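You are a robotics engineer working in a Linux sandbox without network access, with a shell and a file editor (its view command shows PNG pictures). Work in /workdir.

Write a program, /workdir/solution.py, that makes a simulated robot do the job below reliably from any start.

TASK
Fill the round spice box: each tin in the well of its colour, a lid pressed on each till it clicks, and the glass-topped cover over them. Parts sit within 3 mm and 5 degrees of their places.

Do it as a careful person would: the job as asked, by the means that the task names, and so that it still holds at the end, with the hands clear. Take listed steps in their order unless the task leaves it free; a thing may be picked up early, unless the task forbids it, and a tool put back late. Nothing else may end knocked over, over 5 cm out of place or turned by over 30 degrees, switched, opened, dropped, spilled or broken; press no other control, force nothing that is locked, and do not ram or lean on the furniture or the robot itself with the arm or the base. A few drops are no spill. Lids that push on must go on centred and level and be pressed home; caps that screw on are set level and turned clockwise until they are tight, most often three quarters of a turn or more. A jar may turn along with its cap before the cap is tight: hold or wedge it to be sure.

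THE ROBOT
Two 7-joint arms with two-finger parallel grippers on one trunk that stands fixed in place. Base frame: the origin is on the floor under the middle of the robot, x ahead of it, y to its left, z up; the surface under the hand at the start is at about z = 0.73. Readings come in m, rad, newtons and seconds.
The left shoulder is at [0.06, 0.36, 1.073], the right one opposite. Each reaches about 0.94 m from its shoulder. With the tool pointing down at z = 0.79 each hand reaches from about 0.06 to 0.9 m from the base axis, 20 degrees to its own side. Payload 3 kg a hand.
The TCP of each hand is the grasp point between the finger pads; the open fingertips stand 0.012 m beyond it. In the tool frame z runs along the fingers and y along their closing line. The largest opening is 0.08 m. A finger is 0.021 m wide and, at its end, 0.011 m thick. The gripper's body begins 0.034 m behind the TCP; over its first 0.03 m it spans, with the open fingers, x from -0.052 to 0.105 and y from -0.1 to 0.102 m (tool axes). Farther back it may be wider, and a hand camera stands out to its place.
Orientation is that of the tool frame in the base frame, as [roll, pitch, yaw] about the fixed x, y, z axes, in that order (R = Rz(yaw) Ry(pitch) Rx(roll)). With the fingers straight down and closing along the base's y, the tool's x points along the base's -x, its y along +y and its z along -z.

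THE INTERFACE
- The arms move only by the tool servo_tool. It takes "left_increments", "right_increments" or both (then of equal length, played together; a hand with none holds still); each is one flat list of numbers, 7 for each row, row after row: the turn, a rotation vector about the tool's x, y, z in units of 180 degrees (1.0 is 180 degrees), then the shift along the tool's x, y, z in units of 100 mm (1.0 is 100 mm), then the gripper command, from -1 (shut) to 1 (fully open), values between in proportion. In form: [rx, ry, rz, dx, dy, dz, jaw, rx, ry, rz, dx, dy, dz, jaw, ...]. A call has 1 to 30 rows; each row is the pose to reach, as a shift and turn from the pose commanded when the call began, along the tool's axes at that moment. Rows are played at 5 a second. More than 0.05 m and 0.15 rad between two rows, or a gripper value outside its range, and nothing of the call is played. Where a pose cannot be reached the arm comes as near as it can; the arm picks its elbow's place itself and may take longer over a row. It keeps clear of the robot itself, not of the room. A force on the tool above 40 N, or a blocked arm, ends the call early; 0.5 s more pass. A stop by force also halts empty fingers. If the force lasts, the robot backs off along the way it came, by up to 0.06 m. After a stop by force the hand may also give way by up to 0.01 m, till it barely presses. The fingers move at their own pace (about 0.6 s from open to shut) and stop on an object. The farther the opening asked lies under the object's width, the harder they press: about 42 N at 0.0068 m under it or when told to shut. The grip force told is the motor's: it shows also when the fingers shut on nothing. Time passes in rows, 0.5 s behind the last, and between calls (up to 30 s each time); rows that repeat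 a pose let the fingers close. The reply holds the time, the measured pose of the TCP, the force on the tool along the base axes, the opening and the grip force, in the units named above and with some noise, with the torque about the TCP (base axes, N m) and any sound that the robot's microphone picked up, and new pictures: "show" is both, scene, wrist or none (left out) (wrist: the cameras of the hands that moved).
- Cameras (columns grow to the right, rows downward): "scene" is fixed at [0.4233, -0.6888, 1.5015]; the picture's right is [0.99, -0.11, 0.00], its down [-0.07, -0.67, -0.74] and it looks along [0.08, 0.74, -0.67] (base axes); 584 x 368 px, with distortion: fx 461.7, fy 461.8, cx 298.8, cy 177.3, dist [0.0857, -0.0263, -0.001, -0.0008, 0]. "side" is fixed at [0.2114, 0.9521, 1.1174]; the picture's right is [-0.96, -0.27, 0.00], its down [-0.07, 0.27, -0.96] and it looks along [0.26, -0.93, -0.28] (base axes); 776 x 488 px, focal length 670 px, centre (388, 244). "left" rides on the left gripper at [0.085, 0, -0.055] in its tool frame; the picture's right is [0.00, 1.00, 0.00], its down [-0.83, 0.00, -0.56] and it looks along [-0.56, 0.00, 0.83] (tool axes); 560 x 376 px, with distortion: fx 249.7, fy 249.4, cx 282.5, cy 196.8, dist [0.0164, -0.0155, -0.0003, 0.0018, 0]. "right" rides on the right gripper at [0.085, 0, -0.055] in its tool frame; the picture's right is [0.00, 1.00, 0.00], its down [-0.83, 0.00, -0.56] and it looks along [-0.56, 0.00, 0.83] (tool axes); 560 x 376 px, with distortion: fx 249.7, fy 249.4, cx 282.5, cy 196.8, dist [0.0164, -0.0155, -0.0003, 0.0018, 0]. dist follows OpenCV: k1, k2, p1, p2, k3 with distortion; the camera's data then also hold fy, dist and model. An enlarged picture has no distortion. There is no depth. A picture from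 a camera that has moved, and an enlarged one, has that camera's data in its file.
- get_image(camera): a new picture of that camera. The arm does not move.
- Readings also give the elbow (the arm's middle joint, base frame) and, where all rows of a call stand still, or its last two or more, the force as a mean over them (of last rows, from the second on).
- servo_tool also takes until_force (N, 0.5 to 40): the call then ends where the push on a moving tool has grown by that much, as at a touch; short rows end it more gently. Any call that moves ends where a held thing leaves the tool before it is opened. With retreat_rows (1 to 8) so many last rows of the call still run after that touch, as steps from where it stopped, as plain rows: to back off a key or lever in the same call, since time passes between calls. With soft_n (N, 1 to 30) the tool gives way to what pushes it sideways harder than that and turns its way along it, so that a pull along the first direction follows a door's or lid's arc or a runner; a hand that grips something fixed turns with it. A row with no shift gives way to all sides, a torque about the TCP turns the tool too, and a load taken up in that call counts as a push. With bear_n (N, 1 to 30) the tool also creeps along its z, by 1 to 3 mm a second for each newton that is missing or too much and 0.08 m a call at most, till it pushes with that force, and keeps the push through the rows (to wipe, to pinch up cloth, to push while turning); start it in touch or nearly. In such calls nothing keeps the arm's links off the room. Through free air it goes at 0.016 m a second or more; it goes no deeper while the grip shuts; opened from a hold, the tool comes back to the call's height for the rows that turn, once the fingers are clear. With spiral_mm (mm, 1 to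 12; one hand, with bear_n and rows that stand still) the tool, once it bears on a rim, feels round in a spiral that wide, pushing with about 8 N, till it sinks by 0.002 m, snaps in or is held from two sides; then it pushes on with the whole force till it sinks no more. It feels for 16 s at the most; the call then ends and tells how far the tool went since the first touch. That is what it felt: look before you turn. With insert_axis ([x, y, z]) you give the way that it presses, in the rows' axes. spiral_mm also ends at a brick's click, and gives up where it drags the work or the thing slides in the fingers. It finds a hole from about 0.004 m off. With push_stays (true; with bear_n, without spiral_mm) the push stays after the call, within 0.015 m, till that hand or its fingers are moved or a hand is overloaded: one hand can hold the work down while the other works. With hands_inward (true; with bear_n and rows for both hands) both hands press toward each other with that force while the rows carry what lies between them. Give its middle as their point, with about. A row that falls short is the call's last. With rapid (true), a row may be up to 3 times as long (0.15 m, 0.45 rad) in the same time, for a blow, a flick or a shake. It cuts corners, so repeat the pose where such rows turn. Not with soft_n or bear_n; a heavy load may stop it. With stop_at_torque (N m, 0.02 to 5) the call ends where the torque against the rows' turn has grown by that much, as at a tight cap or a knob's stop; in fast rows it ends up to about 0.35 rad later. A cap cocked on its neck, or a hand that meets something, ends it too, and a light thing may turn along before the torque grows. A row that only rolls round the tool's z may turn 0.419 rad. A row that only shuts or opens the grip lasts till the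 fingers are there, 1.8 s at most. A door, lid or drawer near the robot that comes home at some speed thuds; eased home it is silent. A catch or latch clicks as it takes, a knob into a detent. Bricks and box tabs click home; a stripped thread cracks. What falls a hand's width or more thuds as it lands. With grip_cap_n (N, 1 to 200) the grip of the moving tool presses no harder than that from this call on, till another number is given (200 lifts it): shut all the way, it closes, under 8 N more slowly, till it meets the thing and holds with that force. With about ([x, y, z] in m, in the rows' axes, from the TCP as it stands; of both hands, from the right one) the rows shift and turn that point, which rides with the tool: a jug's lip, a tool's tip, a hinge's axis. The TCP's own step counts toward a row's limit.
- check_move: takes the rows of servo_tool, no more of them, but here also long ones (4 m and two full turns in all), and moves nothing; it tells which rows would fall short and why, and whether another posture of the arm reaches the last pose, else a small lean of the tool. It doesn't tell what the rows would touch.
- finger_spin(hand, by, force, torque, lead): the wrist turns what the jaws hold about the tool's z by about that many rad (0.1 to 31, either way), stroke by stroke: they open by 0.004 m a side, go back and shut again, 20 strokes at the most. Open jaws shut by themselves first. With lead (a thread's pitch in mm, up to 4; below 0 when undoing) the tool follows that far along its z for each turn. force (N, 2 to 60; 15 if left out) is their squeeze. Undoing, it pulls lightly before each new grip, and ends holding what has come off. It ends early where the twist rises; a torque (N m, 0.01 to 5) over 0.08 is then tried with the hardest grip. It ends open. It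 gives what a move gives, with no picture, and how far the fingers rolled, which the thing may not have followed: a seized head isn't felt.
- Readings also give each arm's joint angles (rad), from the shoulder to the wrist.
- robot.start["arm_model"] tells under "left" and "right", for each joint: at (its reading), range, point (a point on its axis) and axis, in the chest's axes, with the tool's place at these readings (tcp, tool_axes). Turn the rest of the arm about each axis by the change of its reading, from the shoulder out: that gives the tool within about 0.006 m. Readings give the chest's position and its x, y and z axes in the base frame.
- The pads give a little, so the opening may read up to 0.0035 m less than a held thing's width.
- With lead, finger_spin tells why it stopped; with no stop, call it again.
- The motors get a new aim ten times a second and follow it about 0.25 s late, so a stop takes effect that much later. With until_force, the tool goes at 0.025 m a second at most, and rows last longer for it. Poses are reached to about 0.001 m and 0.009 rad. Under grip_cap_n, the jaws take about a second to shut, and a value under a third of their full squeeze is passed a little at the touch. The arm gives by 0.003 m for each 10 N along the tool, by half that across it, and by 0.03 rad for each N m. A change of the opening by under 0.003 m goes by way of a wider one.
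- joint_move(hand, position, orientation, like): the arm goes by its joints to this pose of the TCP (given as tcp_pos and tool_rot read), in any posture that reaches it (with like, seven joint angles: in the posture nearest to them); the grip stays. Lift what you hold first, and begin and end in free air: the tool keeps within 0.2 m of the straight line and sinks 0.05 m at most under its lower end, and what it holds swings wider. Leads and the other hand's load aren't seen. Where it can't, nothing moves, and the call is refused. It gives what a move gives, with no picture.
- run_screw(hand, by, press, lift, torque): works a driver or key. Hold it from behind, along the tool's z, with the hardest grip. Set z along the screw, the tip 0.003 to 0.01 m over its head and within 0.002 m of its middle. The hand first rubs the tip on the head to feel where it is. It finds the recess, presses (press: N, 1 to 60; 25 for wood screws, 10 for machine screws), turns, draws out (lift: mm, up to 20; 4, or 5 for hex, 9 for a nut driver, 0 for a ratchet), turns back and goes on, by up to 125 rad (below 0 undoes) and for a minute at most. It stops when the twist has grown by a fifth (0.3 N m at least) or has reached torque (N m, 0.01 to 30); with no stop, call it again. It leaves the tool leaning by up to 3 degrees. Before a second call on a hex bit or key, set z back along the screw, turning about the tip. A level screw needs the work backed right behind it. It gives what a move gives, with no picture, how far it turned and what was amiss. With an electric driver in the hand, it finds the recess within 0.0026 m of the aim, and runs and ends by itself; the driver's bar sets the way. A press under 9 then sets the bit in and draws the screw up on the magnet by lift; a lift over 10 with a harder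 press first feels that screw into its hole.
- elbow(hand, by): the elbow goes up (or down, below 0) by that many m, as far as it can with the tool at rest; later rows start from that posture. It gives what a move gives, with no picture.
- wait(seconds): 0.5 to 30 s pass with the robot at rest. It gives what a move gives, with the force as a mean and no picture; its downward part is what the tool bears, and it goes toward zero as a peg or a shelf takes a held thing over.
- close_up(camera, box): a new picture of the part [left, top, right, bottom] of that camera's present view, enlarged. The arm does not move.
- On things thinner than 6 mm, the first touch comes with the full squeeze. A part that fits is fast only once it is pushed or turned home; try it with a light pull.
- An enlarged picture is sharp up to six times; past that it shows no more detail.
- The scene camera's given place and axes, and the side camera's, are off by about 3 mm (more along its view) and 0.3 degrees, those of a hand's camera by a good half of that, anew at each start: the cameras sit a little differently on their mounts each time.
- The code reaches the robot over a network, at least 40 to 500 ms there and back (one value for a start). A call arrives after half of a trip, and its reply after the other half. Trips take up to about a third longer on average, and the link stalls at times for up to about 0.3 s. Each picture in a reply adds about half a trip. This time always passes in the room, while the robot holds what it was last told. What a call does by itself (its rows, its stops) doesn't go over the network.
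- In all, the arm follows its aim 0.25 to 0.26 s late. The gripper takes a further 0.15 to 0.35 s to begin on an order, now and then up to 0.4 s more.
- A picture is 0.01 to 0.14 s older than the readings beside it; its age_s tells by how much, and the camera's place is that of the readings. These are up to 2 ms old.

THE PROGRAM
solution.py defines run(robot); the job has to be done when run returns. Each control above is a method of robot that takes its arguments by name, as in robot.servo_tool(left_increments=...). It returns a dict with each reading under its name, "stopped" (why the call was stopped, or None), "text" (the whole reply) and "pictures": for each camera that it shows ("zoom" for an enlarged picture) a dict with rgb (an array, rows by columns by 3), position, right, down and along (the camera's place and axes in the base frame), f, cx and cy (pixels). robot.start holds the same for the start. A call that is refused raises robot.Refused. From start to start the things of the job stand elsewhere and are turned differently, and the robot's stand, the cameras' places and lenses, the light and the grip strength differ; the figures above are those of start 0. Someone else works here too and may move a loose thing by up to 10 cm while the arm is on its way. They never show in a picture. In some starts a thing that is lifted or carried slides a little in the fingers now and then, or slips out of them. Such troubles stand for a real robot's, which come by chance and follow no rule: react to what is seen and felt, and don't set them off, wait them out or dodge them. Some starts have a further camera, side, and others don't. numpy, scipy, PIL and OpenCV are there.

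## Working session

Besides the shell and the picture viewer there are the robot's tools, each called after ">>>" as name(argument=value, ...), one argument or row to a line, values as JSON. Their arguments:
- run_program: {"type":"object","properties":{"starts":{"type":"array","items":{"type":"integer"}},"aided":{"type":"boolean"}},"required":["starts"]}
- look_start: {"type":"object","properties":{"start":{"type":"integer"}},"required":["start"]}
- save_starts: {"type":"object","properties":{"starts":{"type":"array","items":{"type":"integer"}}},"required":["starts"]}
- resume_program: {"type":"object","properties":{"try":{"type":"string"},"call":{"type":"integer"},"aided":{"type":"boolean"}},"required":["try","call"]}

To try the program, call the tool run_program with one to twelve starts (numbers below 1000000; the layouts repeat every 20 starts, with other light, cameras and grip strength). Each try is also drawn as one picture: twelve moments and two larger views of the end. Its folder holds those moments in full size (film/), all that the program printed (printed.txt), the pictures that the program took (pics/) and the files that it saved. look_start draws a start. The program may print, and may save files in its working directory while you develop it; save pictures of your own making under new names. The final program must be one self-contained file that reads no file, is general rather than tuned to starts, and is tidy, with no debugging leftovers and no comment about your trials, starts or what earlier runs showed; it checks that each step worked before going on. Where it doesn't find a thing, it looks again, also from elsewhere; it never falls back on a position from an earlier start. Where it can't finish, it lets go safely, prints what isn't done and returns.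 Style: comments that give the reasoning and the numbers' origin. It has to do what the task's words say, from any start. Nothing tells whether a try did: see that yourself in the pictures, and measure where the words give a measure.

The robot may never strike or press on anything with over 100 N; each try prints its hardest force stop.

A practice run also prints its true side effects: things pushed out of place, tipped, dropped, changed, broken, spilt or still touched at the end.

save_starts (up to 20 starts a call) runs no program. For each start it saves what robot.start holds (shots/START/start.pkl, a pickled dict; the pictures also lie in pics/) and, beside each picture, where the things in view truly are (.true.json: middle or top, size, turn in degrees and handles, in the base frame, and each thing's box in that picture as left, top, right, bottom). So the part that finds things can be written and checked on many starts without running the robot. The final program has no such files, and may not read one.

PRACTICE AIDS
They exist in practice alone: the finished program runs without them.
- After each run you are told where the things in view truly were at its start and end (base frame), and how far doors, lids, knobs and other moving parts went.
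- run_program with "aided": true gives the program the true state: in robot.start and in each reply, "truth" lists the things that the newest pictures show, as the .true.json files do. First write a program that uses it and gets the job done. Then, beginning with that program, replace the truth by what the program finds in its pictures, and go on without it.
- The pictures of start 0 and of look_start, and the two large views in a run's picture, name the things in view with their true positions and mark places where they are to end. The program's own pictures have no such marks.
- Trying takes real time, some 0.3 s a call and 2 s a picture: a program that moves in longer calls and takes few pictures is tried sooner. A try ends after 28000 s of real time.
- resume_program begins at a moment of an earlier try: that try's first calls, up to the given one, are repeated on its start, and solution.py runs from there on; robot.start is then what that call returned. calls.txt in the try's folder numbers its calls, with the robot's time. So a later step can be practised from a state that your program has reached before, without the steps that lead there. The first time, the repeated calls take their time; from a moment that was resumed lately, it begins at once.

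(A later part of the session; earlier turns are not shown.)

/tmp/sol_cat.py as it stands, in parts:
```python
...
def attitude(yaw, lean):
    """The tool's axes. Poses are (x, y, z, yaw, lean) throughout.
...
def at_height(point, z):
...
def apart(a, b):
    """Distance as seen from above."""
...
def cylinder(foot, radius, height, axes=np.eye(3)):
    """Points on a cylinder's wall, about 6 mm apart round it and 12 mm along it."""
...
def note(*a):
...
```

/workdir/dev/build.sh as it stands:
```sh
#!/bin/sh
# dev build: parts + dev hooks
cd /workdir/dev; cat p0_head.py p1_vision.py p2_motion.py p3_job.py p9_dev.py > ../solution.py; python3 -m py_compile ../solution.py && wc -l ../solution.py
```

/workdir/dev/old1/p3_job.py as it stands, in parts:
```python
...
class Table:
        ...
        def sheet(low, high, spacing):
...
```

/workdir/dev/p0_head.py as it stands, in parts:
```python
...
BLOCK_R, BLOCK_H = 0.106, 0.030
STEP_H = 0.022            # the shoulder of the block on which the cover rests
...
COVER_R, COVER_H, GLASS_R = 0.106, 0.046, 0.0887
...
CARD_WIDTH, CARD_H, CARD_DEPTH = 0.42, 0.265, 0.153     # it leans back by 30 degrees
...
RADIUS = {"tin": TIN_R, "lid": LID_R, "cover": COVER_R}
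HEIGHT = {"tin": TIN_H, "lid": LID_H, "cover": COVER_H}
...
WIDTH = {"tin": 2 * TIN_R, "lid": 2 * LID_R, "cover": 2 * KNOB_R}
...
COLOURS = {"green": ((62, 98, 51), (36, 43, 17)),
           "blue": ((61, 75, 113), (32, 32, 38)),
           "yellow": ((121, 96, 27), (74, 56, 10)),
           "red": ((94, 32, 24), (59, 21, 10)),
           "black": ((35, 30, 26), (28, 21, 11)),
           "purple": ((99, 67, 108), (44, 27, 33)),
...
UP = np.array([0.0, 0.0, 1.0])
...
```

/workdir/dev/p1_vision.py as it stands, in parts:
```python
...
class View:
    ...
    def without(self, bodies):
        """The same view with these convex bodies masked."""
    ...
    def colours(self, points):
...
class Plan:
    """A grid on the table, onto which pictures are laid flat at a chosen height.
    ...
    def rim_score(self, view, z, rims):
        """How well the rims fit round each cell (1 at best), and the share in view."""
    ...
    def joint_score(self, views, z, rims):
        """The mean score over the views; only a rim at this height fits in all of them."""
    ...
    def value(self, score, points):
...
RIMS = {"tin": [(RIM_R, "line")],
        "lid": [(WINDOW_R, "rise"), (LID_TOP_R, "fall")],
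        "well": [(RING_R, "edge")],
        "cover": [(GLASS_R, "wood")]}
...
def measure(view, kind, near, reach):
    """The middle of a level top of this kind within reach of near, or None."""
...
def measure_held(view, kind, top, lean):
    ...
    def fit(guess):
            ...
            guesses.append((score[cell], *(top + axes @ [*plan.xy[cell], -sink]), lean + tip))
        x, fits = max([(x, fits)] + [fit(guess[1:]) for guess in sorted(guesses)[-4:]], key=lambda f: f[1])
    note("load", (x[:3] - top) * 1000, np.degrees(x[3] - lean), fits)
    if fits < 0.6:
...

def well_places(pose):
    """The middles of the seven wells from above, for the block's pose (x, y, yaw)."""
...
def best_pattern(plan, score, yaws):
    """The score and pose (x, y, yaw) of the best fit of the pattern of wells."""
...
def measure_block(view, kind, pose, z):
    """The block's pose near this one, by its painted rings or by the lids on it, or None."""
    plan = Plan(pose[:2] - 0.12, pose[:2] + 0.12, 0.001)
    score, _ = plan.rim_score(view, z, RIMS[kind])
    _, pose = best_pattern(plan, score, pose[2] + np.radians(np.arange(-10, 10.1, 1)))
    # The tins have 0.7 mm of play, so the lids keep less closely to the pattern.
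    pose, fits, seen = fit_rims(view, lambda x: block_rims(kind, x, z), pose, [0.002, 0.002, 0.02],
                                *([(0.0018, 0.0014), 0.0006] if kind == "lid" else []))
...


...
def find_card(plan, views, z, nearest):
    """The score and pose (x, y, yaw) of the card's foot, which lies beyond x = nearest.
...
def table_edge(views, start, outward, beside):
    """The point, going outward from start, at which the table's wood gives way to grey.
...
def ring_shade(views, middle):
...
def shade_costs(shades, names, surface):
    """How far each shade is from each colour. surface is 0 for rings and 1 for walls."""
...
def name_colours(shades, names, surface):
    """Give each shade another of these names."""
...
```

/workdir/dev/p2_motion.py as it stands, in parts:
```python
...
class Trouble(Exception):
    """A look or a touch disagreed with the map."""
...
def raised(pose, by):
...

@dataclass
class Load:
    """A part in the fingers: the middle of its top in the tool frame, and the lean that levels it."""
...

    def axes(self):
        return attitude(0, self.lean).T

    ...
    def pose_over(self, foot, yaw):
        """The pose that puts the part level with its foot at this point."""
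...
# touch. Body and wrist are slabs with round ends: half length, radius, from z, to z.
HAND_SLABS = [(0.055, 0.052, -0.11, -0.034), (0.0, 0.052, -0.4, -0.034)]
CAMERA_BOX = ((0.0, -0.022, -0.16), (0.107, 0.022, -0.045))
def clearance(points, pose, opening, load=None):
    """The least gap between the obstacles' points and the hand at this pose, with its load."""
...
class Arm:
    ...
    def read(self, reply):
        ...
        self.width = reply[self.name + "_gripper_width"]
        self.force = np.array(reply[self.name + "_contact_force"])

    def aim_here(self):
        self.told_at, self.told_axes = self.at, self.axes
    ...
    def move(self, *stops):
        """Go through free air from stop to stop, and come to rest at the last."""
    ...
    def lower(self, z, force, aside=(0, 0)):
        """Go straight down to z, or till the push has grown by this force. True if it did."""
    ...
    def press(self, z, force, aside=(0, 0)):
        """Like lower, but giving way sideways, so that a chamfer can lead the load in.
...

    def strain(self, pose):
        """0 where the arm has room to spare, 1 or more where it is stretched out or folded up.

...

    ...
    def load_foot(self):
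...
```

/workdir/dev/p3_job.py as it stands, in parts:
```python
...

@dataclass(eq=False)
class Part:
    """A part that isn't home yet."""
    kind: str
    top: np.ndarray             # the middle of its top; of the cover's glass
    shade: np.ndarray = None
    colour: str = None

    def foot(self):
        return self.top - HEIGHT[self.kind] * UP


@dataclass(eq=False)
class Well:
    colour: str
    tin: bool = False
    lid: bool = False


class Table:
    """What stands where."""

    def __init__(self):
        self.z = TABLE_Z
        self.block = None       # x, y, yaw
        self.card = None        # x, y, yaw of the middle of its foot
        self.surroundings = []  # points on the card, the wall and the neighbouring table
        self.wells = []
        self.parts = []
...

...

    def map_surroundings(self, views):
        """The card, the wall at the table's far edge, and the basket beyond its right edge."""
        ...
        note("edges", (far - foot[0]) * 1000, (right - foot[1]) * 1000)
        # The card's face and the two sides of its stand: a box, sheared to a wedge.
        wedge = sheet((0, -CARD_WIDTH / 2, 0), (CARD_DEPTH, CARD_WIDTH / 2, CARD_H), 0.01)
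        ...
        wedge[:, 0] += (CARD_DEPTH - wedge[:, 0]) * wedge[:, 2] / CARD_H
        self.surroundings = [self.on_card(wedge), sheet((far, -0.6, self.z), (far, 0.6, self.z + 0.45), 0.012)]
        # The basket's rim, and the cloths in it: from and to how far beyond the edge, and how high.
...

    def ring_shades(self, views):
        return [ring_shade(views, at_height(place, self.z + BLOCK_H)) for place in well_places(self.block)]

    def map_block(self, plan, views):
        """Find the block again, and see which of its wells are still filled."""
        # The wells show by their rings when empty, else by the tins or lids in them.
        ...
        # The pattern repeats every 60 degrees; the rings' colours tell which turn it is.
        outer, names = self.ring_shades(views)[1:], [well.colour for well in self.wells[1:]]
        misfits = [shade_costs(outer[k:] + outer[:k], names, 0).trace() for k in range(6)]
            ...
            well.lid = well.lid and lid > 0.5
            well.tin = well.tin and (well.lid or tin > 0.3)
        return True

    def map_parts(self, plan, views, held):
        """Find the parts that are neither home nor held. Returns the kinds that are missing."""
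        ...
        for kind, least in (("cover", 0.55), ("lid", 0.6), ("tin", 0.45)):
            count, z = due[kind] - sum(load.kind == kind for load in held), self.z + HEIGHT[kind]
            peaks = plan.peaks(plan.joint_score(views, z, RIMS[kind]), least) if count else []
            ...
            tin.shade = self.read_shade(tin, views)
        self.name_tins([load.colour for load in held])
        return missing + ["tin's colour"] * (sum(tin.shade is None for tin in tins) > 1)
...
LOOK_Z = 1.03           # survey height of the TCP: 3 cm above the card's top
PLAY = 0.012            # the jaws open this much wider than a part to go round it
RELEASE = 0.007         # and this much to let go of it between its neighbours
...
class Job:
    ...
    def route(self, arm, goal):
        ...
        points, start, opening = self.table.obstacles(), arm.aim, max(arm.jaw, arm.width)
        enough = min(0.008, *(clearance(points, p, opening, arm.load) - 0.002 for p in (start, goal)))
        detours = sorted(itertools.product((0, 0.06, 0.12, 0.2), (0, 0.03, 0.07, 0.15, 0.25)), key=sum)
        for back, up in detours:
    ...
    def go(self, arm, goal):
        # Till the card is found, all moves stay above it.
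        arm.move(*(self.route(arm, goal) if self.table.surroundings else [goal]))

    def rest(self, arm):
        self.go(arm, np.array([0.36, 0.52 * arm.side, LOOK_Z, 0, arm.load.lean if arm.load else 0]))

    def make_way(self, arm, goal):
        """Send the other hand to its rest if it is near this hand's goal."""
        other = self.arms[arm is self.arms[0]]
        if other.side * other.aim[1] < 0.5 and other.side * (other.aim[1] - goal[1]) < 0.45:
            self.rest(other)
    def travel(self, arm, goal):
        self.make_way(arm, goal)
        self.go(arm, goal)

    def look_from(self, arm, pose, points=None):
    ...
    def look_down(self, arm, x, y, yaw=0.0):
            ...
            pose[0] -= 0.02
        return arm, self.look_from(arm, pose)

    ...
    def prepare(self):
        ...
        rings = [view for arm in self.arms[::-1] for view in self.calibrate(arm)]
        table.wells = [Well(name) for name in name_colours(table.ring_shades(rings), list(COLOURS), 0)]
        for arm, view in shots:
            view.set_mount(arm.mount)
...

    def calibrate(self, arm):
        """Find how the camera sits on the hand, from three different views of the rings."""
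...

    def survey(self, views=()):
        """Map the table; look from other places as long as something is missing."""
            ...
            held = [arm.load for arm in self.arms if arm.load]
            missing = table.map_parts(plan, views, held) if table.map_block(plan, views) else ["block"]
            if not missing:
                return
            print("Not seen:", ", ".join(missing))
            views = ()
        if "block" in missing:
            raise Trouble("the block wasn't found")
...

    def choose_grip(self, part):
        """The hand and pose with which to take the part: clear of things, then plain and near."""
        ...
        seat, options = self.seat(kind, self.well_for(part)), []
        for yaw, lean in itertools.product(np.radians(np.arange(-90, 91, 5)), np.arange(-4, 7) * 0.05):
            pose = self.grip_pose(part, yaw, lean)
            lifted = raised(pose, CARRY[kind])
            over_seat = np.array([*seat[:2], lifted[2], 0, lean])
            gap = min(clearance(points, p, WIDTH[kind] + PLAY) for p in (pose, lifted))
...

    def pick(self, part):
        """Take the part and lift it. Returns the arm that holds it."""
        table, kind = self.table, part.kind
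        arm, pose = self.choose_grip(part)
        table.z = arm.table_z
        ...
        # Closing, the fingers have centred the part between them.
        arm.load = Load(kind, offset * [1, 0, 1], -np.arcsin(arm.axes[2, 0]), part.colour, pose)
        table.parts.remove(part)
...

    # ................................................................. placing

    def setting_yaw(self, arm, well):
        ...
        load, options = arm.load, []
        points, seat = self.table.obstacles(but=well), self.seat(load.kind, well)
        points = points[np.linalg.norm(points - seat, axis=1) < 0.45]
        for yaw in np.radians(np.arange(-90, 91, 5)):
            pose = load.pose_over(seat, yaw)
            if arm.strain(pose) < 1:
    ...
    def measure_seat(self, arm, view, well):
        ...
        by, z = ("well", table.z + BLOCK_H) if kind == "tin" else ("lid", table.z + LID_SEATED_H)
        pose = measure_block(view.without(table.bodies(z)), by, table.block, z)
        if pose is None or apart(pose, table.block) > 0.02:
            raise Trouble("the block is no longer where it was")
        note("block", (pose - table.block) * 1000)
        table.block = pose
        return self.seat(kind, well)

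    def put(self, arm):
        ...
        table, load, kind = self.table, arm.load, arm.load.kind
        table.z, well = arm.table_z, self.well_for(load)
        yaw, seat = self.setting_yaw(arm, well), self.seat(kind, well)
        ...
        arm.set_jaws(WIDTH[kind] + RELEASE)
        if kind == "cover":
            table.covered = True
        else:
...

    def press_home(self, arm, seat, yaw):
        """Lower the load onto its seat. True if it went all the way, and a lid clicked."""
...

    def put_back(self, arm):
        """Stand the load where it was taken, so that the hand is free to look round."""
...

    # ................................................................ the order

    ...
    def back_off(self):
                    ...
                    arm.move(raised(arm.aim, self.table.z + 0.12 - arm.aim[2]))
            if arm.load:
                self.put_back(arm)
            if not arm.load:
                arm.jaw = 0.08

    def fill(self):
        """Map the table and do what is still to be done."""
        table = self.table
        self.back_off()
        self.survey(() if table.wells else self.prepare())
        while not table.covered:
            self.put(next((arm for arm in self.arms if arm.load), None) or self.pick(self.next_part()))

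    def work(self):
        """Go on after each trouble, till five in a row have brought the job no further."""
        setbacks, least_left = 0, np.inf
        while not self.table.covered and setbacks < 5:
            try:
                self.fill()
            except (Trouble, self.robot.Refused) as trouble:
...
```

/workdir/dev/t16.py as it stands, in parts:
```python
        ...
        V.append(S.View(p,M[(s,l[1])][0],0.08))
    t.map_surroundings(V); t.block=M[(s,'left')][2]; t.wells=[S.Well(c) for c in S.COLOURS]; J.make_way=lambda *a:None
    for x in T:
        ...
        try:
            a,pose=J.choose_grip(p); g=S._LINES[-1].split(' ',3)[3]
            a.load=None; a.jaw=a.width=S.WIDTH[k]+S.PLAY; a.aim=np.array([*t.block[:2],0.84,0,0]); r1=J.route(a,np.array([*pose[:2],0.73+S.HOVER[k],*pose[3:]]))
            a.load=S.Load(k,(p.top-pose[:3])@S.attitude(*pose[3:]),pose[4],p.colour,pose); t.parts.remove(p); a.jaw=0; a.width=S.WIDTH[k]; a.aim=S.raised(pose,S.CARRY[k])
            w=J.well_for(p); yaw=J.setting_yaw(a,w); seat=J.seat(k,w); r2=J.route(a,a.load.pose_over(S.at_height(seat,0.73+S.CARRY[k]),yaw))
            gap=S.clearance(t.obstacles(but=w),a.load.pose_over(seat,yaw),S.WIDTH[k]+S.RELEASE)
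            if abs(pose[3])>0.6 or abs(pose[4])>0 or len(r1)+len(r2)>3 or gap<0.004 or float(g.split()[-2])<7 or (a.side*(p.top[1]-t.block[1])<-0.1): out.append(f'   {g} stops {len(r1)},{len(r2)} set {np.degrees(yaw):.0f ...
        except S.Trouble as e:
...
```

```bash
cd /workdir/dev; python3 - <<'E'
def sub(s,old,new):
    assert s.count(old)==1,(s.count(old),old); return s.replace(old,new)
def span(s,a,b,new):
    i=s.index(a); j=s.index(b,i); return s[:i]+new+s[j:]

s=open('p1_vision.py').read()
s=sub(s,'''        x, fits = max([(x, fits)] + [fit(guess[1:]) for guess in sorted(guesses)[-4:]], key=lambda f: f[1])
''','''        # Some circle always fits a little better by chance; a slide must show clearly.
        found, better = max((fit(guess[1:]) for guess in sorted(guesses)[-4:]), key=lambda f: f[1])
        if better > fits + 0.12:
            x, fits = found, better
''')
s=sub(s,'''    score, _ = plan.rim_score(view, z, RIMS[kind])
    _, pose = best_pattern''','''    score, _ = plan.rim_score(view, z, RIMS[kind])
    # With some wells hidden, the pattern would fit the others just as well one well over.
    score[np.linalg.norm(plan.xy[:, :, None] - well_places(pose), axis=3).min(2) > 0.025] = 0
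    _, pose = best_pattern''')
open('p1_vision.py','w').write(s)

s=open('p2_motion.py').read()
s=span(s,'@dataclass\nclass Load:','    def axes(self):','''@dataclass(eq=False)
class Part:
    """A part that isn't home yet."""
    kind: str
    top: np.ndarray             # the middle of its top; of the cover's glass
    shade: np.ndarray = None
    colour: str = None

    def foot(self):
        return self.top - HEIGHT[self.kind] * UP


@dataclass
class Load:
    """A part in the fingers."""
    part: Part
    top: np.ndarray             # the middle of its top in the tool frame
    lean: float                 # the lean at which it is level
    origin: np.ndarray          # the pose at which it was taken

    @property
    def kind(self):
        return self.part.kind

''')
s=sub(s,'''        self.force = np.array(reply[self.name + "_contact_force"])
''','''        self.force = np.array(reply[self.name + "_contact_force"])
        self.joints = reply[self.name + "_joint angles"]
''')
s=sub(s,'''    def strain(self, pose):''','''    def wound_up(self):
        """Over many moves the upper arm creeps round its own axis, till it meets a joint's limit."""
        return abs(self.joints[2]) > 0.7

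    def unwind(self, posture):
        """Take the posture nearest to these joint angles, with the tool back where it is."""
        angles = Rotation.from_matrix(attitude(*self.aim[3:])).as_euler("xyz")
        self.read(self.robot.joint_move(hand=self.name, position=self.aim[:3].tolist(),
                                        orientation=angles.tolist(), like=posture))
        self.aim_here()

    def strain(self, pose):''')
s=sub(s,"(0.0, 0.052, -0.4, -0.034)","(0.0, 0.052, -0.28, -0.034)")
open('p2_motion.py','w').write(s)

s=open('p3_job.py').read()
s=span(s,'@dataclass(eq=False)\nclass Part:','@dataclass(eq=False)\nclass Well:','')
s=sub(s,'''        self.surroundings = []  # points on the card, the wall and the neighbouring table
''','''        self.surroundings = []  # points on the card, the wall and the basket
        self.spots = None       # points on the table top, well within its edges
''')
s=span(s,'    def map_surroundings(self, views):',"        # The card's face and the two sides",'''    def map_card(self, plan, views):
        score, card = find_card(plan, views, self.z, self.block[0] + BLOCK_R)
        note("card", score, card * 1000)
        if score > 0.5:
            self.card = card

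    def map_surroundings(self, views):
        """The card, the wall at the table's far edge, and the basket beyond its right edge."""
        foot, beside = at_height(self.card, self.z), CARD_WIDTH / 2 + np.arange(0.03, 0.1, 0.004)
        far = table_edge(views, foot + [0.12, 0, 0], np.array([1, 0, 0]), np.append(beside, -beside))[0]
        left, right = (table_edge(views, foot + [0, side * beside[0], 0], np.array([0, side, 0]),
                                  side * np.arange(-0.15, 0.3, 0.01))[1] for side in (1, -1))
        note("edges", (far - foot[0]) * 1000, (left - foot[1]) * 1000, (right - foot[1]) * 1000)
        self.spots = sheet((foot[0] - 0.3, right + 0.04, self.z), (foot[0] + 0.05, left - 0.04, self.z), 0.015)
''')
s=sub(s,"sheet((far, -0.6, self.z), (far, 0.6, self.z + 0.45), 0.012)]","sheet((far, -0.6, self.z), (far, 0.6, self.z + 0.6), 0.012)]")
s=sub(s,'''            well.tin = well.tin and (well.lid or tin > 0.3)
''','''            well.tin = well.tin and (well.lid or tin > 0.3)
        glass = plan.joint_score(views, self.z + STEP_H + COVER_H, RIMS["cover"])
        self.covered = plan.value(glass, self.block[None])[0] > 0.55
''')
s=sub(s,'''    def map_block(self, plan, views):
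        """Find the block again, and see which of its wells are still filled."""''','''    def rings_agree(self, view):
        """Whether the rings in view, but for one at most, have the colours that the map gives them."""
        costs = shade_costs(self.ring_shades([view]), [well.colour for well in self.wells], 0)
        return (costs.diagonal() > costs.min(1)).sum() <= 1

    def map_block(self, plan, views):
        """Find the block again, and see which of its wells are still filled and if it is covered."""''')
s=sub(s,"self.name_tins([load.colour for load in held])","self.name_tins([part.colour for part in held])")
s=sub(s,"sum(load.kind == kind for load in held)","sum(part.kind == kind for part in held)")
s=sub(s,'''PLAY = 0.012 ''','''# Places to survey from, from the middle of the card's foot to either side. Two of them
# look into the pocket between the card's side and the wall.
LOOKOUTS = ((-0.02, 0.27), (-0.07, 0.35), (-0.12, 0.07), (-0.30, 0.0), (-0.28, 0.27))
# Where a hand waits, and the arm's joint angles there with the elbow straight above.
REST = (0.36, 0.52)
REST_POSTURE = [-0.49, -0.6, 0.0, 2.75, 0.0, 1.0, -0.49]
# Leaning more than UPRIGHT, the camera sees a held part's rim nearly edge on. Leaning
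# more than STEEPEST, it would come within 1 cm of the table.
LEANS = (-0.2, -0.15, -0.1, -0.05, 0.0, 0.05, 0.1, 0.25, 0.35, 0.45, 0.55, 0.65)
UPRIGHT = 0.12
STEEPEST = {"tin": 0.65, "lid": 0.45, "cover": UPRIGHT}
PLAY = 0.012 ''')
s=sub(s,'''        enough = min(0.008, *(clearance(points, p, opening, arm.load) - 0.002 for p in (start, goal)))
''','''        # The way needn't be wider than its ends, but the goal may not lie inside anything.
        at_start, at_goal = (clearance(points, p, opening, arm.load) for p in (start, goal))
        enough = min(0.01, at_start, max(at_goal, -0.002)) - 0.002
''')
s=sub(s,"# Till the card is found, all moves stay above it.","# Till the surroundings are mapped, all moves stay high up or near the block.")
s=span(s,"    def rest(self, arm):","    def make_way",'''    def rest(self, arm):
        self.go(arm, np.array([REST[0], REST[1] * arm.side, LOOK_Z, 0, arm.load.lean if arm.load else 0]))
        if arm.wound_up() and not arm.load:
            arm.unwind(REST_POSTURE)
            note("unwound", arm.name, np.array(arm.joints))

''')
s=sub(s,'''        self.make_way(arm, goal)
        self.go(arm, goal)
''','''        if arm.wound_up() and not arm.load:
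            self.rest(arm)
        self.make_way(arm, goal)
        self.go(arm, goal)
''')
s=span(s,"        return arm, self.look_from(arm, pose)","    def calibrate(self, arm):",'''        return self.look_from(arm, pose)

    def prepare(self):
        """Find the block and the card, calibrate the cameras, and read the wells' colours."""
        table, views = self.table, []
        for arm in self.arms:
            arm.move(raised(arm.aim, max(0, LOOK_Z - arm.aim[2])))
        plan = Plan((0.15, -0.55), (1.0, 0.55), 0.0015)
        for places in (((0.42, 0.25), (0.52, 0.1)), ((0.56, 0.3), (0.34, 0.32))):
            views += [self.look_down(arm, x, y * arm.side) for arm in self.arms for x, y in places]
            rings = plan.joint_score(views, table.z + BLOCK_H, RIMS["well"])
            score, table.block = best_pattern(plan, rings, np.radians(np.arange(0, 60, 2)))
            table.map_card(plan, views)
            if score > 0.5 and table.card is not None:
                break
        else:
            raise Trouble("the block or the card wasn't found")
        rings = [view for arm in self.arms[::-1] for view in self.calibrate(arm)]
        table.wells = [Well(name) for name in name_colours(table.ring_shades(rings), list(COLOURS), 0)]

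''')
s=span(s,"    def survey(self, views=()):","            missing = table.map_parts",'''    def survey(self):
        """Map the table; look again, from a little elsewhere, as long as something is missing."""
        table = self.table
        plan = Plan(table.card[:2] - (0.55, 0.48), table.card[:2] + (0.2, 0.48), 0.0015)
        for _ in range(3):
            x, y, yaw = (0.025, 0.03, 0.35) * np.sin(self.surveys * np.array([2.0, 1.1, 1.6]))
            self.surveys += 1
            views = [self.look_down(arm, table.card[0] + dx + x, table.card[1] + dy * arm.side + y, yaw)
                     for arm in self.arms for dx, dy in LOOKOUTS]
            table.map_card(plan, views)
            views = [view.without([table.card_body()]) for view in views]
            table.map_surroundings(views)
            held = [arm.load.part for arm in self.arms if arm.load]
''')
s=sub(s,'''            print("Not seen:", ", ".join(missing))
            views = ()
''','''            print("Not seen:", ", ".join(missing))
''')
s=sub(s,'''        for yaw, lean in itertools.product(np.radians(np.arange(-90, 91, 5)), np.arange(-4, 7) * 0.05):
''','''        for yaw, lean in itertools.product(YAWS, [lean for lean in LEANS if lean <= STEEPEST[kind]]):
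''')
s=sub(s,"        for yaw in np.radians(np.arange(-90, 91, 5)):\n","        for yaw in YAWS:\n")
s=sub(s,"# Leaning more than UPRIGHT,","YAWS = np.radians(np.arange(-90, 91, 5))\n# Leaning more than UPRIGHT,")
s=sub(s,"over_seat = np.array([*seat[:2], lifted[2], 0, lean])","over_seat = np.array([*seat[:2], lifted[2], 0, min(lean, UPRIGHT)])")
s=sub(s,"arm.load = Load(kind, offset * [1, 0, 1], -np.arcsin(arm.axes[2, 0]), part.colour, pose)","arm.load = Load(part, offset * [1, 0, 1], -np.arcsin(arm.axes[2, 0]), pose)")
s=sub(s,"self.table.obstacles(but=well), self.seat(load.kind, well)","self.table.obstacles(but=well), self.seat(load.kind, well)")
s=sub(s,"table.z, well = arm.table_z, self.well_for(load)","table.z, well = arm.table_z, self.well_for(load.part)")
s=sub(s,'''        pose = measure_block(view.without(table.bodies(z)), by, table.block, z)
        if pose is None or apart(pose, table.block) > 0.02:
            raise Trouble("the block is no longer where it was")
        note("block", (pose - table.block) * 1000)
        table.block = pose
''','''        view = view.without(table.bodies(z))
        pose = measure_block(view, by, table.block, z)
        if pose is None or (kind == "tin" and not table.rings_agree(view, pose)):
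            raise Trouble("the block is no longer where it was")
        note("block", (pose - table.block) * 1000)
        table.block = pose
''')
s=sub(s,'''    def ring_shades(self, views):
        return [ring_shade(views, at_height(place, self.z + BLOCK_H)) for place in well_places(self.block)]
''','''    def ring_shades(self, views, block):
        return [ring_shade(views, at_height(place, self.z + BLOCK_H)) for place in well_places(block)]
''')
s=sub(s,"def rings_agree(self, view):","def rings_agree(self, view, block):")
s=sub(s,"self.ring_shades([view]), [well","self.ring_shades([view], block), [well")
s=sub(s,"self.ring_shades(views)[1:]","self.ring_shades(views, block)[1:]")
s=sub(s,"        table.wells = [Well(name) for name in name_colours(table.ring_shades(rings), list(COLOURS), 0)]\n",
 "        names = name_colours(table.ring_shades(rings, table.block), list(COLOURS), 0)\n        table.wells = [Well(name) for name in names]\n")
s=span(s,'''        if kind == "cover":
            table.covered = True''',"    def press_home",'''        if well:
            setattr(well, kind, True)
        arm.move(raised(arm.aim, 0.05))
        top = seat + HEIGHT[kind] * UP
        seen = measure(arm.look(cylinder(top, RADIUS[kind] + 0.008, 0)), kind, top, 0.004)
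        note("left at", None if seen is None else (seen - top)[:2] * 1000)
        if seen is None:
            raise Trouble(f"a {kind} that was let go isn't seen in its place")
        table.covered = kind == "cover"

''')
s=span(s,"    def put_back(self, arm):","    # ................................................................ the order",'''    def free_spot(self, arm):
        """The spot and yaw nearest to where the load was taken at which it can be stood down.

        There must also be room to take it again with an upright hand.
        """
        load, points = arm.load, self.table.obstacles()
        spots = sorted(self.table.spots, key=lambda spot: apart(spot, load.origin))
        for spot, yaw in itertools.product(spots, (load.origin[3], 0.0)):
            poses = load.pose_over(spot, yaw), np.array([*(spot + GRIP[load.kind] * UP), yaw, 0])
            if all(arm.strain(pose) < 0.8 and clearance(points, pose, WIDTH[load.kind] + PLAY, held) > 0.012
                   for pose, held in zip(poses, (load, None))):
                return at_height(spot, arm.table_z), yaw
        raise Trouble(f"there is no room to stand a {load.kind} down")

    def stand_down(self, arm):
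        """Stand the load on the table, to take it afresh or to have the hand free to look round."""
        load, kind = arm.load, arm.load.kind
        foot, yaw = self.free_spot(arm)
        note("stand down", foot[:2] * 1000, np.degrees(yaw))
        standing = load.pose_over(foot, yaw)
        self.travel(arm, raised(standing, CARRY[kind]))
        touched = arm.lower(standing[2] + 0.015, 4) or arm.press(standing[2] - 0.01, 4)
        note("  stood", touched, (arm.load_foot() - foot) * 1000)
        # Any higher, it would be standing on some other part.
        if touched and arm.load_foot()[2] < foot[2] + 0.008:
            load.part.top = at_height(arm.load_foot(), foot[2] + HEIGHT[kind])
            self.table.parts.append(load.part)
            arm.load = None
            arm.set_jaws(WIDTH[kind] + PLAY)
        arm.move(raised(arm.aim, CARRY[kind]))
        if arm.load:
            raise Trouble(f"a {kind} couldn't be stood down")

''')
s=span(s,"            if arm.load:\n                self.put_back(arm)","    def work(self):",'''            if arm.load:
                # Failing that, the hand keeps its load and looks past it.
                with contextlib.suppress(Trouble):
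                    self.stand_down(arm)
            if not arm.load:
                arm.jaw = 0.08

    def fill(self):
        """Map the table and do what is still to be done."""
        self.back_off()
        if not self.table.wells:
            self.prepare()
        self.survey()
        while not self.table.covered:
            arm = next((arm for arm in self.arms if arm.load), None) or self.pick(self.next_part())
            # A part that only a steep grip could get out of its corner is taken a second time.
            (self.stand_down if arm.load.origin[4] > UPRIGHT else self.put)(arm)

''')
open('p3_job.py','w').write(s)
s=open('t16.py').read()
s=s.replace("t.map_surroundings(V)","t.map_surroundings([v.without([t.card_body()]) for v in V]); print(S._LINES[-1])").replace("S.Load(k,(p.top-pose[:3])@S.attitude(*pose[3:]),pose[4],p.colour,pose)","S.Load(p,(p.top-pose[:3])@S.attitude(*pose[3:]),pose[4],pose); a.table_z=0.73")
s=s.replace("            w=J.well_for(p); yaw","""            if pose[4]>S.UPRIGHT:
                t1=time.time(); foot,yaw=J.free_spot(a); r2=J.route(a,S.raised(a.load.pose_over(foot,yaw),S.CARRY[k])); out.append(f'   STEEP {g} stops {len(r1)},{len(r2)} -> {foot.round(3)} {np.degrees(yaw):.0f} {time.time()-t1:.1f}s')
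                p.top=foot+S.HEIGHT[k]*S.UP; t.parts.append(p); a.load=None; continue
            w=J.well_for(p); yaw""").replace("if abs(pose[3])>0.6 or abs(pose[4])>0 or len(r1)+len(r2)>3 or gap<0.004 or float(g.split()[-2])<7 or (a.side*(p.top[1]-t.block[1])<-0.1)","if abs(pose[3])>1 or gap<0.003 or float(g.split()[-2])<7")
open('t16.py','w').write(s)
E
./build.sh; python3 t16.py 25 32 35 > /tmp/a.txt 2>&1 & python3 t16.py 39 27 36 33 > /tmp/b.txt 2>&1; wait; cat /tmp/a.txt /tmp/b.txt
```

```text
1413 ../solution.py
0 #0 edges 212.00 348.00 -356.00
5 32s
   STEEP tin red [0.811 0.252] left [-85.00 25.78] 9.11 0 stops 2,1 -> [0.784 0.276 0.73 ] -85 0.1s
   tin red [0.784 0.276] left [-70.00 0.00] 8.01 0 stops 3,1 set -20 9
   STEEP lid None [0.824 -0.261] right [90.00 14.32] 8.70 0.26 stops 2,3 -> [ 0.697 -0.125  0.73 ] 0 1.0s
0 #0 edges 201.00 380.00 -326.00
12 28s
   STEEP tin red [0.877 0.283] left [-65.00 25.78] 9.68 0.58 stops 1,1 -> [0.846 0.311 0.73 ] -65 0.1s
   lid None [0.847 -0.263] right [75.00 2.86] 10.96 0.90 stops 2,3 set 35 5
0 #0 edges 215.00 357.00 -346.00
15 29s
   STEEP tin purple [0.782 0.311] left [-75.00 20.05] 9.44 0 stops 2,1 -> [0.728 0.325 0.73 ] -75 0.1s
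   tin purple [0.728 0.325] left [-60.00 0.00] 10.71 0 stops 1,3 set -60 9
   lid None [0.762 -0.258] right [65.00 0.00] 10.76 0 stops 2,2 set 90 5
0 #0 edges 195.00 369.00 -334.00
19 25s
   tin black [0.738 0.144] left [-80.00 2.86] 8.27 0 stops 3,1 set 35 8
   lid None [0.732 -0.391] right [80.00 5.73] 8.48 0 stops 3,3 set 85 5
0 #0 edges 200.00 344.00 -360.00
7 24s
   lid None [0.658 -0.315] right [65.00 2.86] 7.92 0 stops 1,1 set 85 5
0 #0 edges 195.00 319.00 -385.00
16 26s

0 #0 edges 200.00 332.00 -371.00
13 25s
   tin black [0.728 0.280] left [-80.00 2.86] 7.93 0 stops 3,3 set 35 7
```

```bash
cd /workdir/dev; cat > ed.py <<'E'
def sub(s,old,new):
    assert s.count(old)==1,(s.count(old),old); return s.replace(old,new)
def span(s,a,b,new):
    i=s.index(a); j=s.index(b,i); return s[:i]+new+s[j:]
E
python3 - <<'E'
from ed import *
s=open('p3_job.py').read()
s=sub(s,"def choose_grip(self, part):","def choose_grip(self, part, steepest):")
s=sub(s,"if lean <= STEEPEST[kind]]","if lean <= steepest]")
s=sub(s,"    def pick(self, part):","    def pick(self, part, steepest):")
s=sub(s,"arm, pose = self.choose_grip(part)","arm, pose = self.choose_grip(part, steepest)")
s=sub(s,'''    # ................................................................. placing
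''','''    def fetch(self, part):
        """Pick the part; one that only a steep grip gets out of its corner is taken a second time."""
        arm = self.pick(part, STEEPEST[part.kind])
        if arm.load.origin[4] > UPRIGHT:
            self.stand_down(arm)
            arm = self.pick(part, UPRIGHT)
        return arm

    # ................................................................. placing
''')
s=span(s,"            arm = next((arm for arm in self.arms if arm.load), None) or self.pick","\n    def work",'''            self.put(next((arm for arm in self.arms if arm.load), None) or self.fetch(self.next_part()))
''')
open('p3_job.py','w').write(s)
s=open('t16.py').read().replace("J.choose_grip(p)","J.choose_grip(p,S.STEEPEST[k])"); open('t16.py','w').write(s)
E
./build.sh
```

```text
1419 ../solution.py
```

>>> run_program(
  starts=[83,85,92,95,88,99],
)

```text
start 83: the program ran to its end; ended at 601 s after 327 calls; force stops 0; side effects: none; picture: runs/018_start83/film.png
truly, at the start (base frame, m): round spice block middle [0.388, 0.035, 0.745], turned -84.0 degrees; green cardamom tin middle [0.407, 0.236, 0.752], turned -116.0 degrees; red cloves tin middle [0.644, 0.274, 0.752], turned -10.0 degrees; yellow ginger tin middle [0.319, 0.289, 0.752], turned -113.0 degrees; blue cinnamon tin middle [0.493, 0.197, 0.752], turned -87.0 degrees; white pepper tin middle [0.309, 0.199, 0.752], turned -65.0 degrees; purple fennel tin middle [0.403, 0.308, 0.752], turned -89.0 degrees; black nutmeg tin middle [0.518, 0.275, 0.752], turned -65.0 degrees; glass-topped cover middle [0.402, -0.223, 0.768], turned -86.0 degrees; window lid middle [0.585, 0.193, 0.736], turned 102.0 degrees; window lid middle [0.556, 0.111, 0.736], turned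 88.0 degrees; window lid middle [0.587, 0.041, 0.736], turned 93.0 degrees; window lid middle [0.555, -0.034, 0.736], turned 100.0 degrees; window lid middle [0.581, -0.299, 0.736], turned -116.0 degrees; window lid middle [0.576, -0.143, 0.736], turned 95.0 degrees; window lid middle [0.685, -0.284, 0.736], turned 48.0 degrees
truly, at the end (base frame, m): round spice block middle [0.388, 0.036, 0.745], turned -84.0 degrees; green cardamom tin middle [0.388, 0.036, 0.764], turned -116.0 degrees; red cloves tin middle [0.395, -0.032, 0.764], turned 45.0 degrees; yellow ginger tin middle [0.45, 0.008, 0.764], turned -144.0 degrees; blue cinnamon tin middle [0.443, 0.076, 0.764], turned -87.0 degrees; white pepper tin middle [0.381, 0.104, 0.764], turned -89.0 degrees; purple fennel tin middle [0.326, 0.064, 0.764], turned -119.0 degrees; black nutmeg tin middle [0.333, -0.003, 0.764], turned -65.0 degrees; glass-topped cover middle [0.388, 0.037, 0.79], turned -86.0 degrees; window lid middle [0.388, 0.036, 0.784], turned 78.0 degrees; window lid middle [0.381, 0.104, 0.784], turned 139.0 degrees; window lid middle [0.443, 0.076, 0.784], turned 74.0 degrees; window lid middle [0.326, 0.064, 0.784], turned 70.0 degrees; window lid middle [0.395, -0.032, 0.784], turned -80.0 degrees; window lid middle [0.45, 0.008, 0.784], turned 71.0 degrees; window lid middle [0.333, -0.003, 0.784], turned 8.0 degrees
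troubles 0 calls 328 pictures 79 real 841s cpu 96s

start 85: the program ran to its end; ended at 921 s after 422 calls; force stops 0; side effects: none; picture: runs/018_start85/film.png
truly, at the start (base frame, m): round spice block middle [0.502, 0.04, 0.745], turned -87.0 degrees; green cardamom tin middle [0.502, 0.197, 0.752], turned -109.0 degrees; red cloves tin middle [0.811, 0.253, 0.752], turned 10.0 degrees; yellow ginger tin middle [0.424, 0.309, 0.752], turned 114.0 degrees; blue cinnamon tin middle [0.601, 0.199, 0.752], turned -88.0 degrees; white pepper tin middle [0.422, 0.231, 0.752], turned 146.0 degrees; purple fennel tin middle [0.514, 0.284, 0.752], turned -96.0 degrees; black nutmeg tin middle [0.662, 0.295, 0.752], turned -62.0 degrees; glass-topped cover middle [0.479, -0.216, 0.768], turned 172.0 degrees; window lid middle [0.682, 0.192, 0.736], turned 96.0 degrees; window lid middle [0.661, 0.109, 0.736], turned 82.0 degrees; window lid middle [0.658, 0.034, 0.736], turned 95.0 degrees; window lid middle [0.673, -0.062, 0.736], turned 91.0 degrees; window lid middle [0.662, -0.146, 0.736], turned -125.0 degrees; window lid middle [0.824, -0.261, 0.736], turned 172.0 degrees; window lid middle [0.664, -0.292, 0.736], turned 120.0 degrees
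truly, at the end (base frame, m): round spice block middle [0.502, 0.04, 0.745], turned -87.0 degrees; green cardamom tin middle [0.502, 0.04, 0.764], turned -108.0 degrees; red cloves tin middle [0.506, -0.027, 0.764], turned -8.0 degrees; yellow ginger tin middle [0.563, 0.01, 0.764], turned 114.0 degrees; blue cinnamon tin middle [0.558, 0.078, 0.764], turned -88.0 degrees; white pepper tin middle [0.497, 0.109, 0.764], turned 145.0 degrees; purple fennel tin middle [0.441, 0.072, 0.764], turned -131.0 degrees; black nutmeg tin middle [0.445, 0.004, 0.764], turned -62.0 degrees; glass-topped cover middle [0.501, 0.041, 0.79], turned 172.0 degrees; window lid middle [0.502, 0.04, 0.784], turned 71.0 degrees; window lid middle [0.497, 0.109, 0.784], turned -33.0 degrees; window lid middle [0.558, 0.078, 0.784], turned 70.0 degrees; window lid middle [0.441, 0.072, 0.784], turned 121.0 degrees; window lid middle [0.563, 0.01, 0.784], turned -156.0 degrees; window lid middle [0.445, 0.004, 0.784], turned 117.0 degrees; window lid middle [0.506, -0.027, 0.784], turned 164.0 degrees
troubles 4 calls 423 pictures 115 real 1293s cpu 270s

start 92: the program ran to its end; ended at 773 s after 394 calls; force stops 0; side effects: none; picture: runs/018_start92/film.png
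truly, at the start (base frame, m): round spice block middle [0.574, 0.063, 0.745], turned -87.0 degrees; green cardamom tin middle [0.554, 0.229, 0.752], turned 143.0 degrees; red cloves tin middle [0.876, 0.284, 0.752], turned -159.0 degrees; yellow ginger tin middle [0.437, 0.354, 0.752], turned -68.0 degrees; blue cinnamon tin middle [0.637, 0.248, 0.752], turned -161.0 degrees; white pepper tin middle [0.482, 0.23, 0.752], turned -86.0 degrees; purple fennel tin middle [0.546, 0.337, 0.752], turned 138.0 degrees; black nutmeg tin middle [0.712, 0.372, 0.752], turned 138.0 degrees; glass-topped cover middle [0.564, -0.173, 0.768], turned 0.0 degrees; window lid middle [0.779, 0.284, 0.736], turned 29.0 degrees; window lid middle [0.737, 0.16, 0.736], turned 79.0 degrees; window lid middle [0.73, 0.088, 0.736], turned 90.0 degrees; window lid middle [0.739, -0.031, 0.736], turned 102.0 degrees; window lid middle [0.729, -0.133, 0.736], turned 137.0 degrees; window lid middle [0.848, -0.263, 0.736], turned 113.0 degrees; window lid middle [0.724, -0.229, 0.736], turned 78.0 degrees
truly, at the end (base frame, m): round spice block middle [0.574, 0.063, 0.745], turned -87.0 degrees; green cardamom tin middle [0.573, 0.062, 0.764], turned 143.0 degrees; red cloves tin middle [0.577, -0.006, 0.764], turned -69.0 degrees; yellow ginger tin middle [0.634, 0.031, 0.764], turned -103.0 degrees; blue cinnamon tin middle [0.631, 0.099, 0.764], turned -157.0 degrees; white pepper tin middle [0.571, 0.13, 0.764], turned -86.0 degrees; purple fennel tin middle [0.513, 0.094, 0.764], turned 103.0 degrees; black nutmeg tin middle [0.517, 0.026, 0.764], turned 135.0 degrees; glass-topped cover middle [0.573, 0.062, 0.79], turned 0.0 degrees; window lid middle [0.573, 0.062, 0.784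], turned 24.0 degrees; window lid middle [0.571, 0.13, 0.784], turned 48.0 degrees; window lid middle [0.631, 0.099, 0.784], turned 76.0 degrees; window lid middle [0.513, 0.094, 0.784], turned 77.0 degrees; window lid middle [0.634, 0.031, 0.784], turned 101.0 degrees; window lid middle [0.577, -0.006, 0.784], turned 68.0 degrees; window lid middle [0.517, 0.026, 0.784], turned 122.0 degrees
troubles 3 calls 395 pictures 103 real 1118s cpu 212s

start 95: the program ran to its end; ended at 802 s after 356 calls; force stops 0; side effects: none; picture: runs/018_start95/film.png
truly, at the start (base frame, m): round spice block middle [0.467, 0.071, 0.745], turned -89.0 degrees; green cardamom tin middle [0.46, 0.24, 0.752], turned 80.0 degrees; red cloves tin middle [0.619, 0.345, 0.752], turned -82.0 degrees; yellow ginger tin middle [0.38, 0.355, 0.752], turned -131.0 degrees; blue cinnamon tin middle [0.54, 0.256, 0.752], turned -172.0 degrees; white pepper tin middle [0.369, 0.236, 0.752], turned -86.0 degrees; purple fennel tin middle [0.782, 0.311, 0.752], turned 102.0 degrees; black nutmeg tin middle [0.518, 0.341, 0.752], turned -60.0 degrees; glass-topped cover middle [0.454, -0.171, 0.768], turned -89.0 degrees; window lid middle [0.622, 0.272, 0.736], turned 73.0 degrees; window lid middle [0.625, 0.178, 0.736], turned 73.0 degrees; window lid middle [0.626, 0.08, 0.736], turned 102.0 degrees; window lid middle [0.622, 0.002, 0.736], turned 98.0 degrees; window lid middle [0.628, -0.072, 0.736], turned 81.0 degrees; window lid middle [0.625, -0.178, 0.736], turned -36.0 degrees; window lid middle [0.762, -0.258, 0.736], turned 25.0 degrees
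truly, at the end (base frame, m): round spice block middle [0.467, 0.071, 0.745], turned -88.0 degrees; green cardamom tin middle [0.467, 0.071, 0.764], turned 82.0 degrees; red cloves tin middle [0.47, 0.004, 0.764], turned -46.0 degrees; yellow ginger tin middle [0.527, 0.039, 0.764], turned -163.0 degrees; blue cinnamon tin middle [0.525, 0.107, 0.764], turned -173.0 degrees; white pepper tin middle [0.465, 0.14, 0.764], turned -85.0 degrees; purple fennel tin middle [0.408, 0.104, 0.764], turned 113.0 degrees; black nutmeg tin middle [0.41, 0.036, 0.764], turned -60.0 degrees; glass-topped cover middle [0.467, 0.072, 0.79], turned -90.0 degrees; window lid middle [0.467, 0.071, 0.784], turned 43.0 degrees; window lid middle [0.465, 0.14, 0.784], turned 108.0 degrees; window lid middle [0.525, 0.107, 0.784], turned 78.0 degrees; window lid middle [0.408, 0.104, 0.784], turned 98.0 degrees; window lid middle [0.527, 0.039, 0.784], turned 50.0 degrees; window lid middle [0.41, 0.036, 0.784], turned -1.0 degrees; window lid middle [0.47, 0.004, 0.784], turned 50.0 degrees
Not seen: tin
Not seen: tin
troubles 1 calls 357 pictures 99 real 1125s cpu 206s

start 88: the program ran to its end; ended at 557 s after 290 calls; force stops 0; side effects: none; picture: runs/018_start88/film.png
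truly, at the start (base frame, m): round spice block middle [0.56, -0.054, 0.745], turned -89.0 degrees; green cardamom tin middle [0.684, 0.206, 0.752], turned 177.0 degrees; red cloves tin middle [0.76, 0.201, 0.752], turned 51.0 degrees; yellow ginger tin middle [0.453, 0.206, 0.752], turned -154.0 degrees; blue cinnamon tin middle [0.637, 0.1, 0.752], turned -90.0 degrees; white pepper tin middle [0.417, 0.105, 0.752], turned -9.0 degrees; purple fennel tin middle [0.608, 0.215, 0.752], turned 168.0 degrees; black nutmeg tin middle [0.534, 0.112, 0.752], turned -147.0 degrees; glass-topped cover middle [0.554, -0.29, 0.768], turned -93.0 degrees; window lid middle [0.724, 0.123, 0.736], turned -89.0 degrees; window lid middle [0.742, 0.031, 0.736], turned 96.0 degrees; window lid middle [0.73, -0.056, 0.736], turned 84.0 degrees; window lid middle [0.71, -0.132, 0.736], turned 86.0 degrees; window lid middle [0.733, -0.23, 0.736], turned 118.0 degrees; window lid middle [0.719, -0.374, 0.736], turned -120.0 degrees; window lid middle [0.847, -0.357, 0.736], turned 164.0 degrees
truly, at the end (base frame, m): round spice block middle [0.56, -0.054, 0.745], turned -89.0 degrees; green cardamom tin middle [0.56, -0.054, 0.764], turned 174.0 degrees; red cloves tin middle [0.562, -0.121, 0.764], turned 86.0 degrees; yellow ginger tin middle [0.62, -0.086, 0.764], turned 171.0 degrees; blue cinnamon tin middle [0.619, -0.018, 0.764], turned -90.0 degrees; white pepper tin middle [0.559, 0.015, 0.764], turned -8.0 degrees; purple fennel tin middle [0.5, -0.02, 0.764], turned 134.0 degrees; black nutmeg tin middle [0.502, -0.089, 0.764], turned -147.0 degrees; glass-topped cover middle [0.56, -0.053, 0.79], turned -93.0 degrees; window lid middle [0.56, -0.054, 0.784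], turned -119.0 degrees; window lid middle [0.559, 0.015, 0.784], turned 132.0 degrees; window lid middle [0.619, -0.018, 0.784], turned 59.0 degrees; window lid middle [0.5, -0.02, 0.784], turned 55.0 degrees; window lid middle [0.62, -0.086, 0.784], turned 88.0 degrees; window lid middle [0.562, -0.121, 0.784], turned -150.0 degrees; window lid middle [0.502, -0.089, 0.784], turned 124.0 degrees
troubles 0 calls 291 pictures 69 real 825s cpu 89s

start 99: the program ran to its end; ended at 656 s after 321 calls; force stops 0; side effects: none; picture: runs/018_start99/film.png
truly, at the start (base frame, m): round spice block middle [0.441, -0.076, 0.745], turned -90.0 degrees; green cardamom tin middle [0.446, 0.088, 0.752], turned -122.0 degrees; red cloves tin middle [0.593, 0.182, 0.752], turned -154.0 degrees; yellow ginger tin middle [0.382, 0.189, 0.752], turned -77.0 degrees; blue cinnamon tin middle [0.544, 0.087, 0.752], turned -78.0 degrees; white pepper tin middle [0.365, 0.095, 0.752], turned 135.0 degrees; purple fennel tin middle [0.489, 0.188, 0.752], turned -176.0 degrees; black nutmeg tin middle [0.738, 0.144, 0.752], turned -29.0 degrees; glass-topped cover middle [0.444, -0.319, 0.768], turned -97.0 degrees; window lid middle [0.622, 0.089, 0.736], turned 97.0 degrees; window lid middle [0.618, 0.01, 0.736], turned 88.0 degrees; window lid middle [0.596, -0.093, 0.736], turned 105.0 degrees; window lid middle [0.624, -0.165, 0.736], turned 0.0 degrees; window lid middle [0.631, -0.271, 0.736], turned -65.0 degrees; window lid middle [0.732, -0.391, 0.736], turned 41.0 degrees; window lid middle [0.626, -0.419, 0.736], turned 62.0 degrees
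truly, at the end (base frame, m): round spice block middle [0.441, -0.076, 0.745], turned -90.0 degrees; green cardamom tin middle [0.442, -0.077, 0.764], turned -122.0 degrees; red cloves tin middle [0.442, -0.145, 0.764], turned -119.0 degrees; yellow ginger tin middle [0.5, -0.11, 0.764], turned -116.0 degrees; blue cinnamon tin middle [0.5, -0.043, 0.764], turned -79.0 degrees; white pepper tin middle [0.441, -0.009, 0.764], turned 135.0 degrees; purple fennel tin middle [0.382, -0.044, 0.764], turned 149.0 degrees; black nutmeg tin middle [0.383, -0.111, 0.764], turned 11.0 degrees; glass-topped cover middle [0.441, -0.077, 0.79], turned -97.0 degrees; window lid middle [0.442, -0.077, 0.784], turned 68.0 degrees; window lid middle [0.441, -0.009, 0.784], turned 122.0 degrees; window lid middle [0.5, -0.043, 0.784], turned 84.0 degrees; window lid middle [0.382, -0.044, 0.784], turned 30.0 degrees; window lid middle [0.5, -0.11, 0.784], turned -95.0 degrees; window lid middle [0.383, -0.111, 0.784], turned 42.0 degrees; window lid middle [0.442, -0.145, 0.784], turned 92.0 degrees
troubles 1 calls 322 pictures 80 real 895s cpu 129s
```

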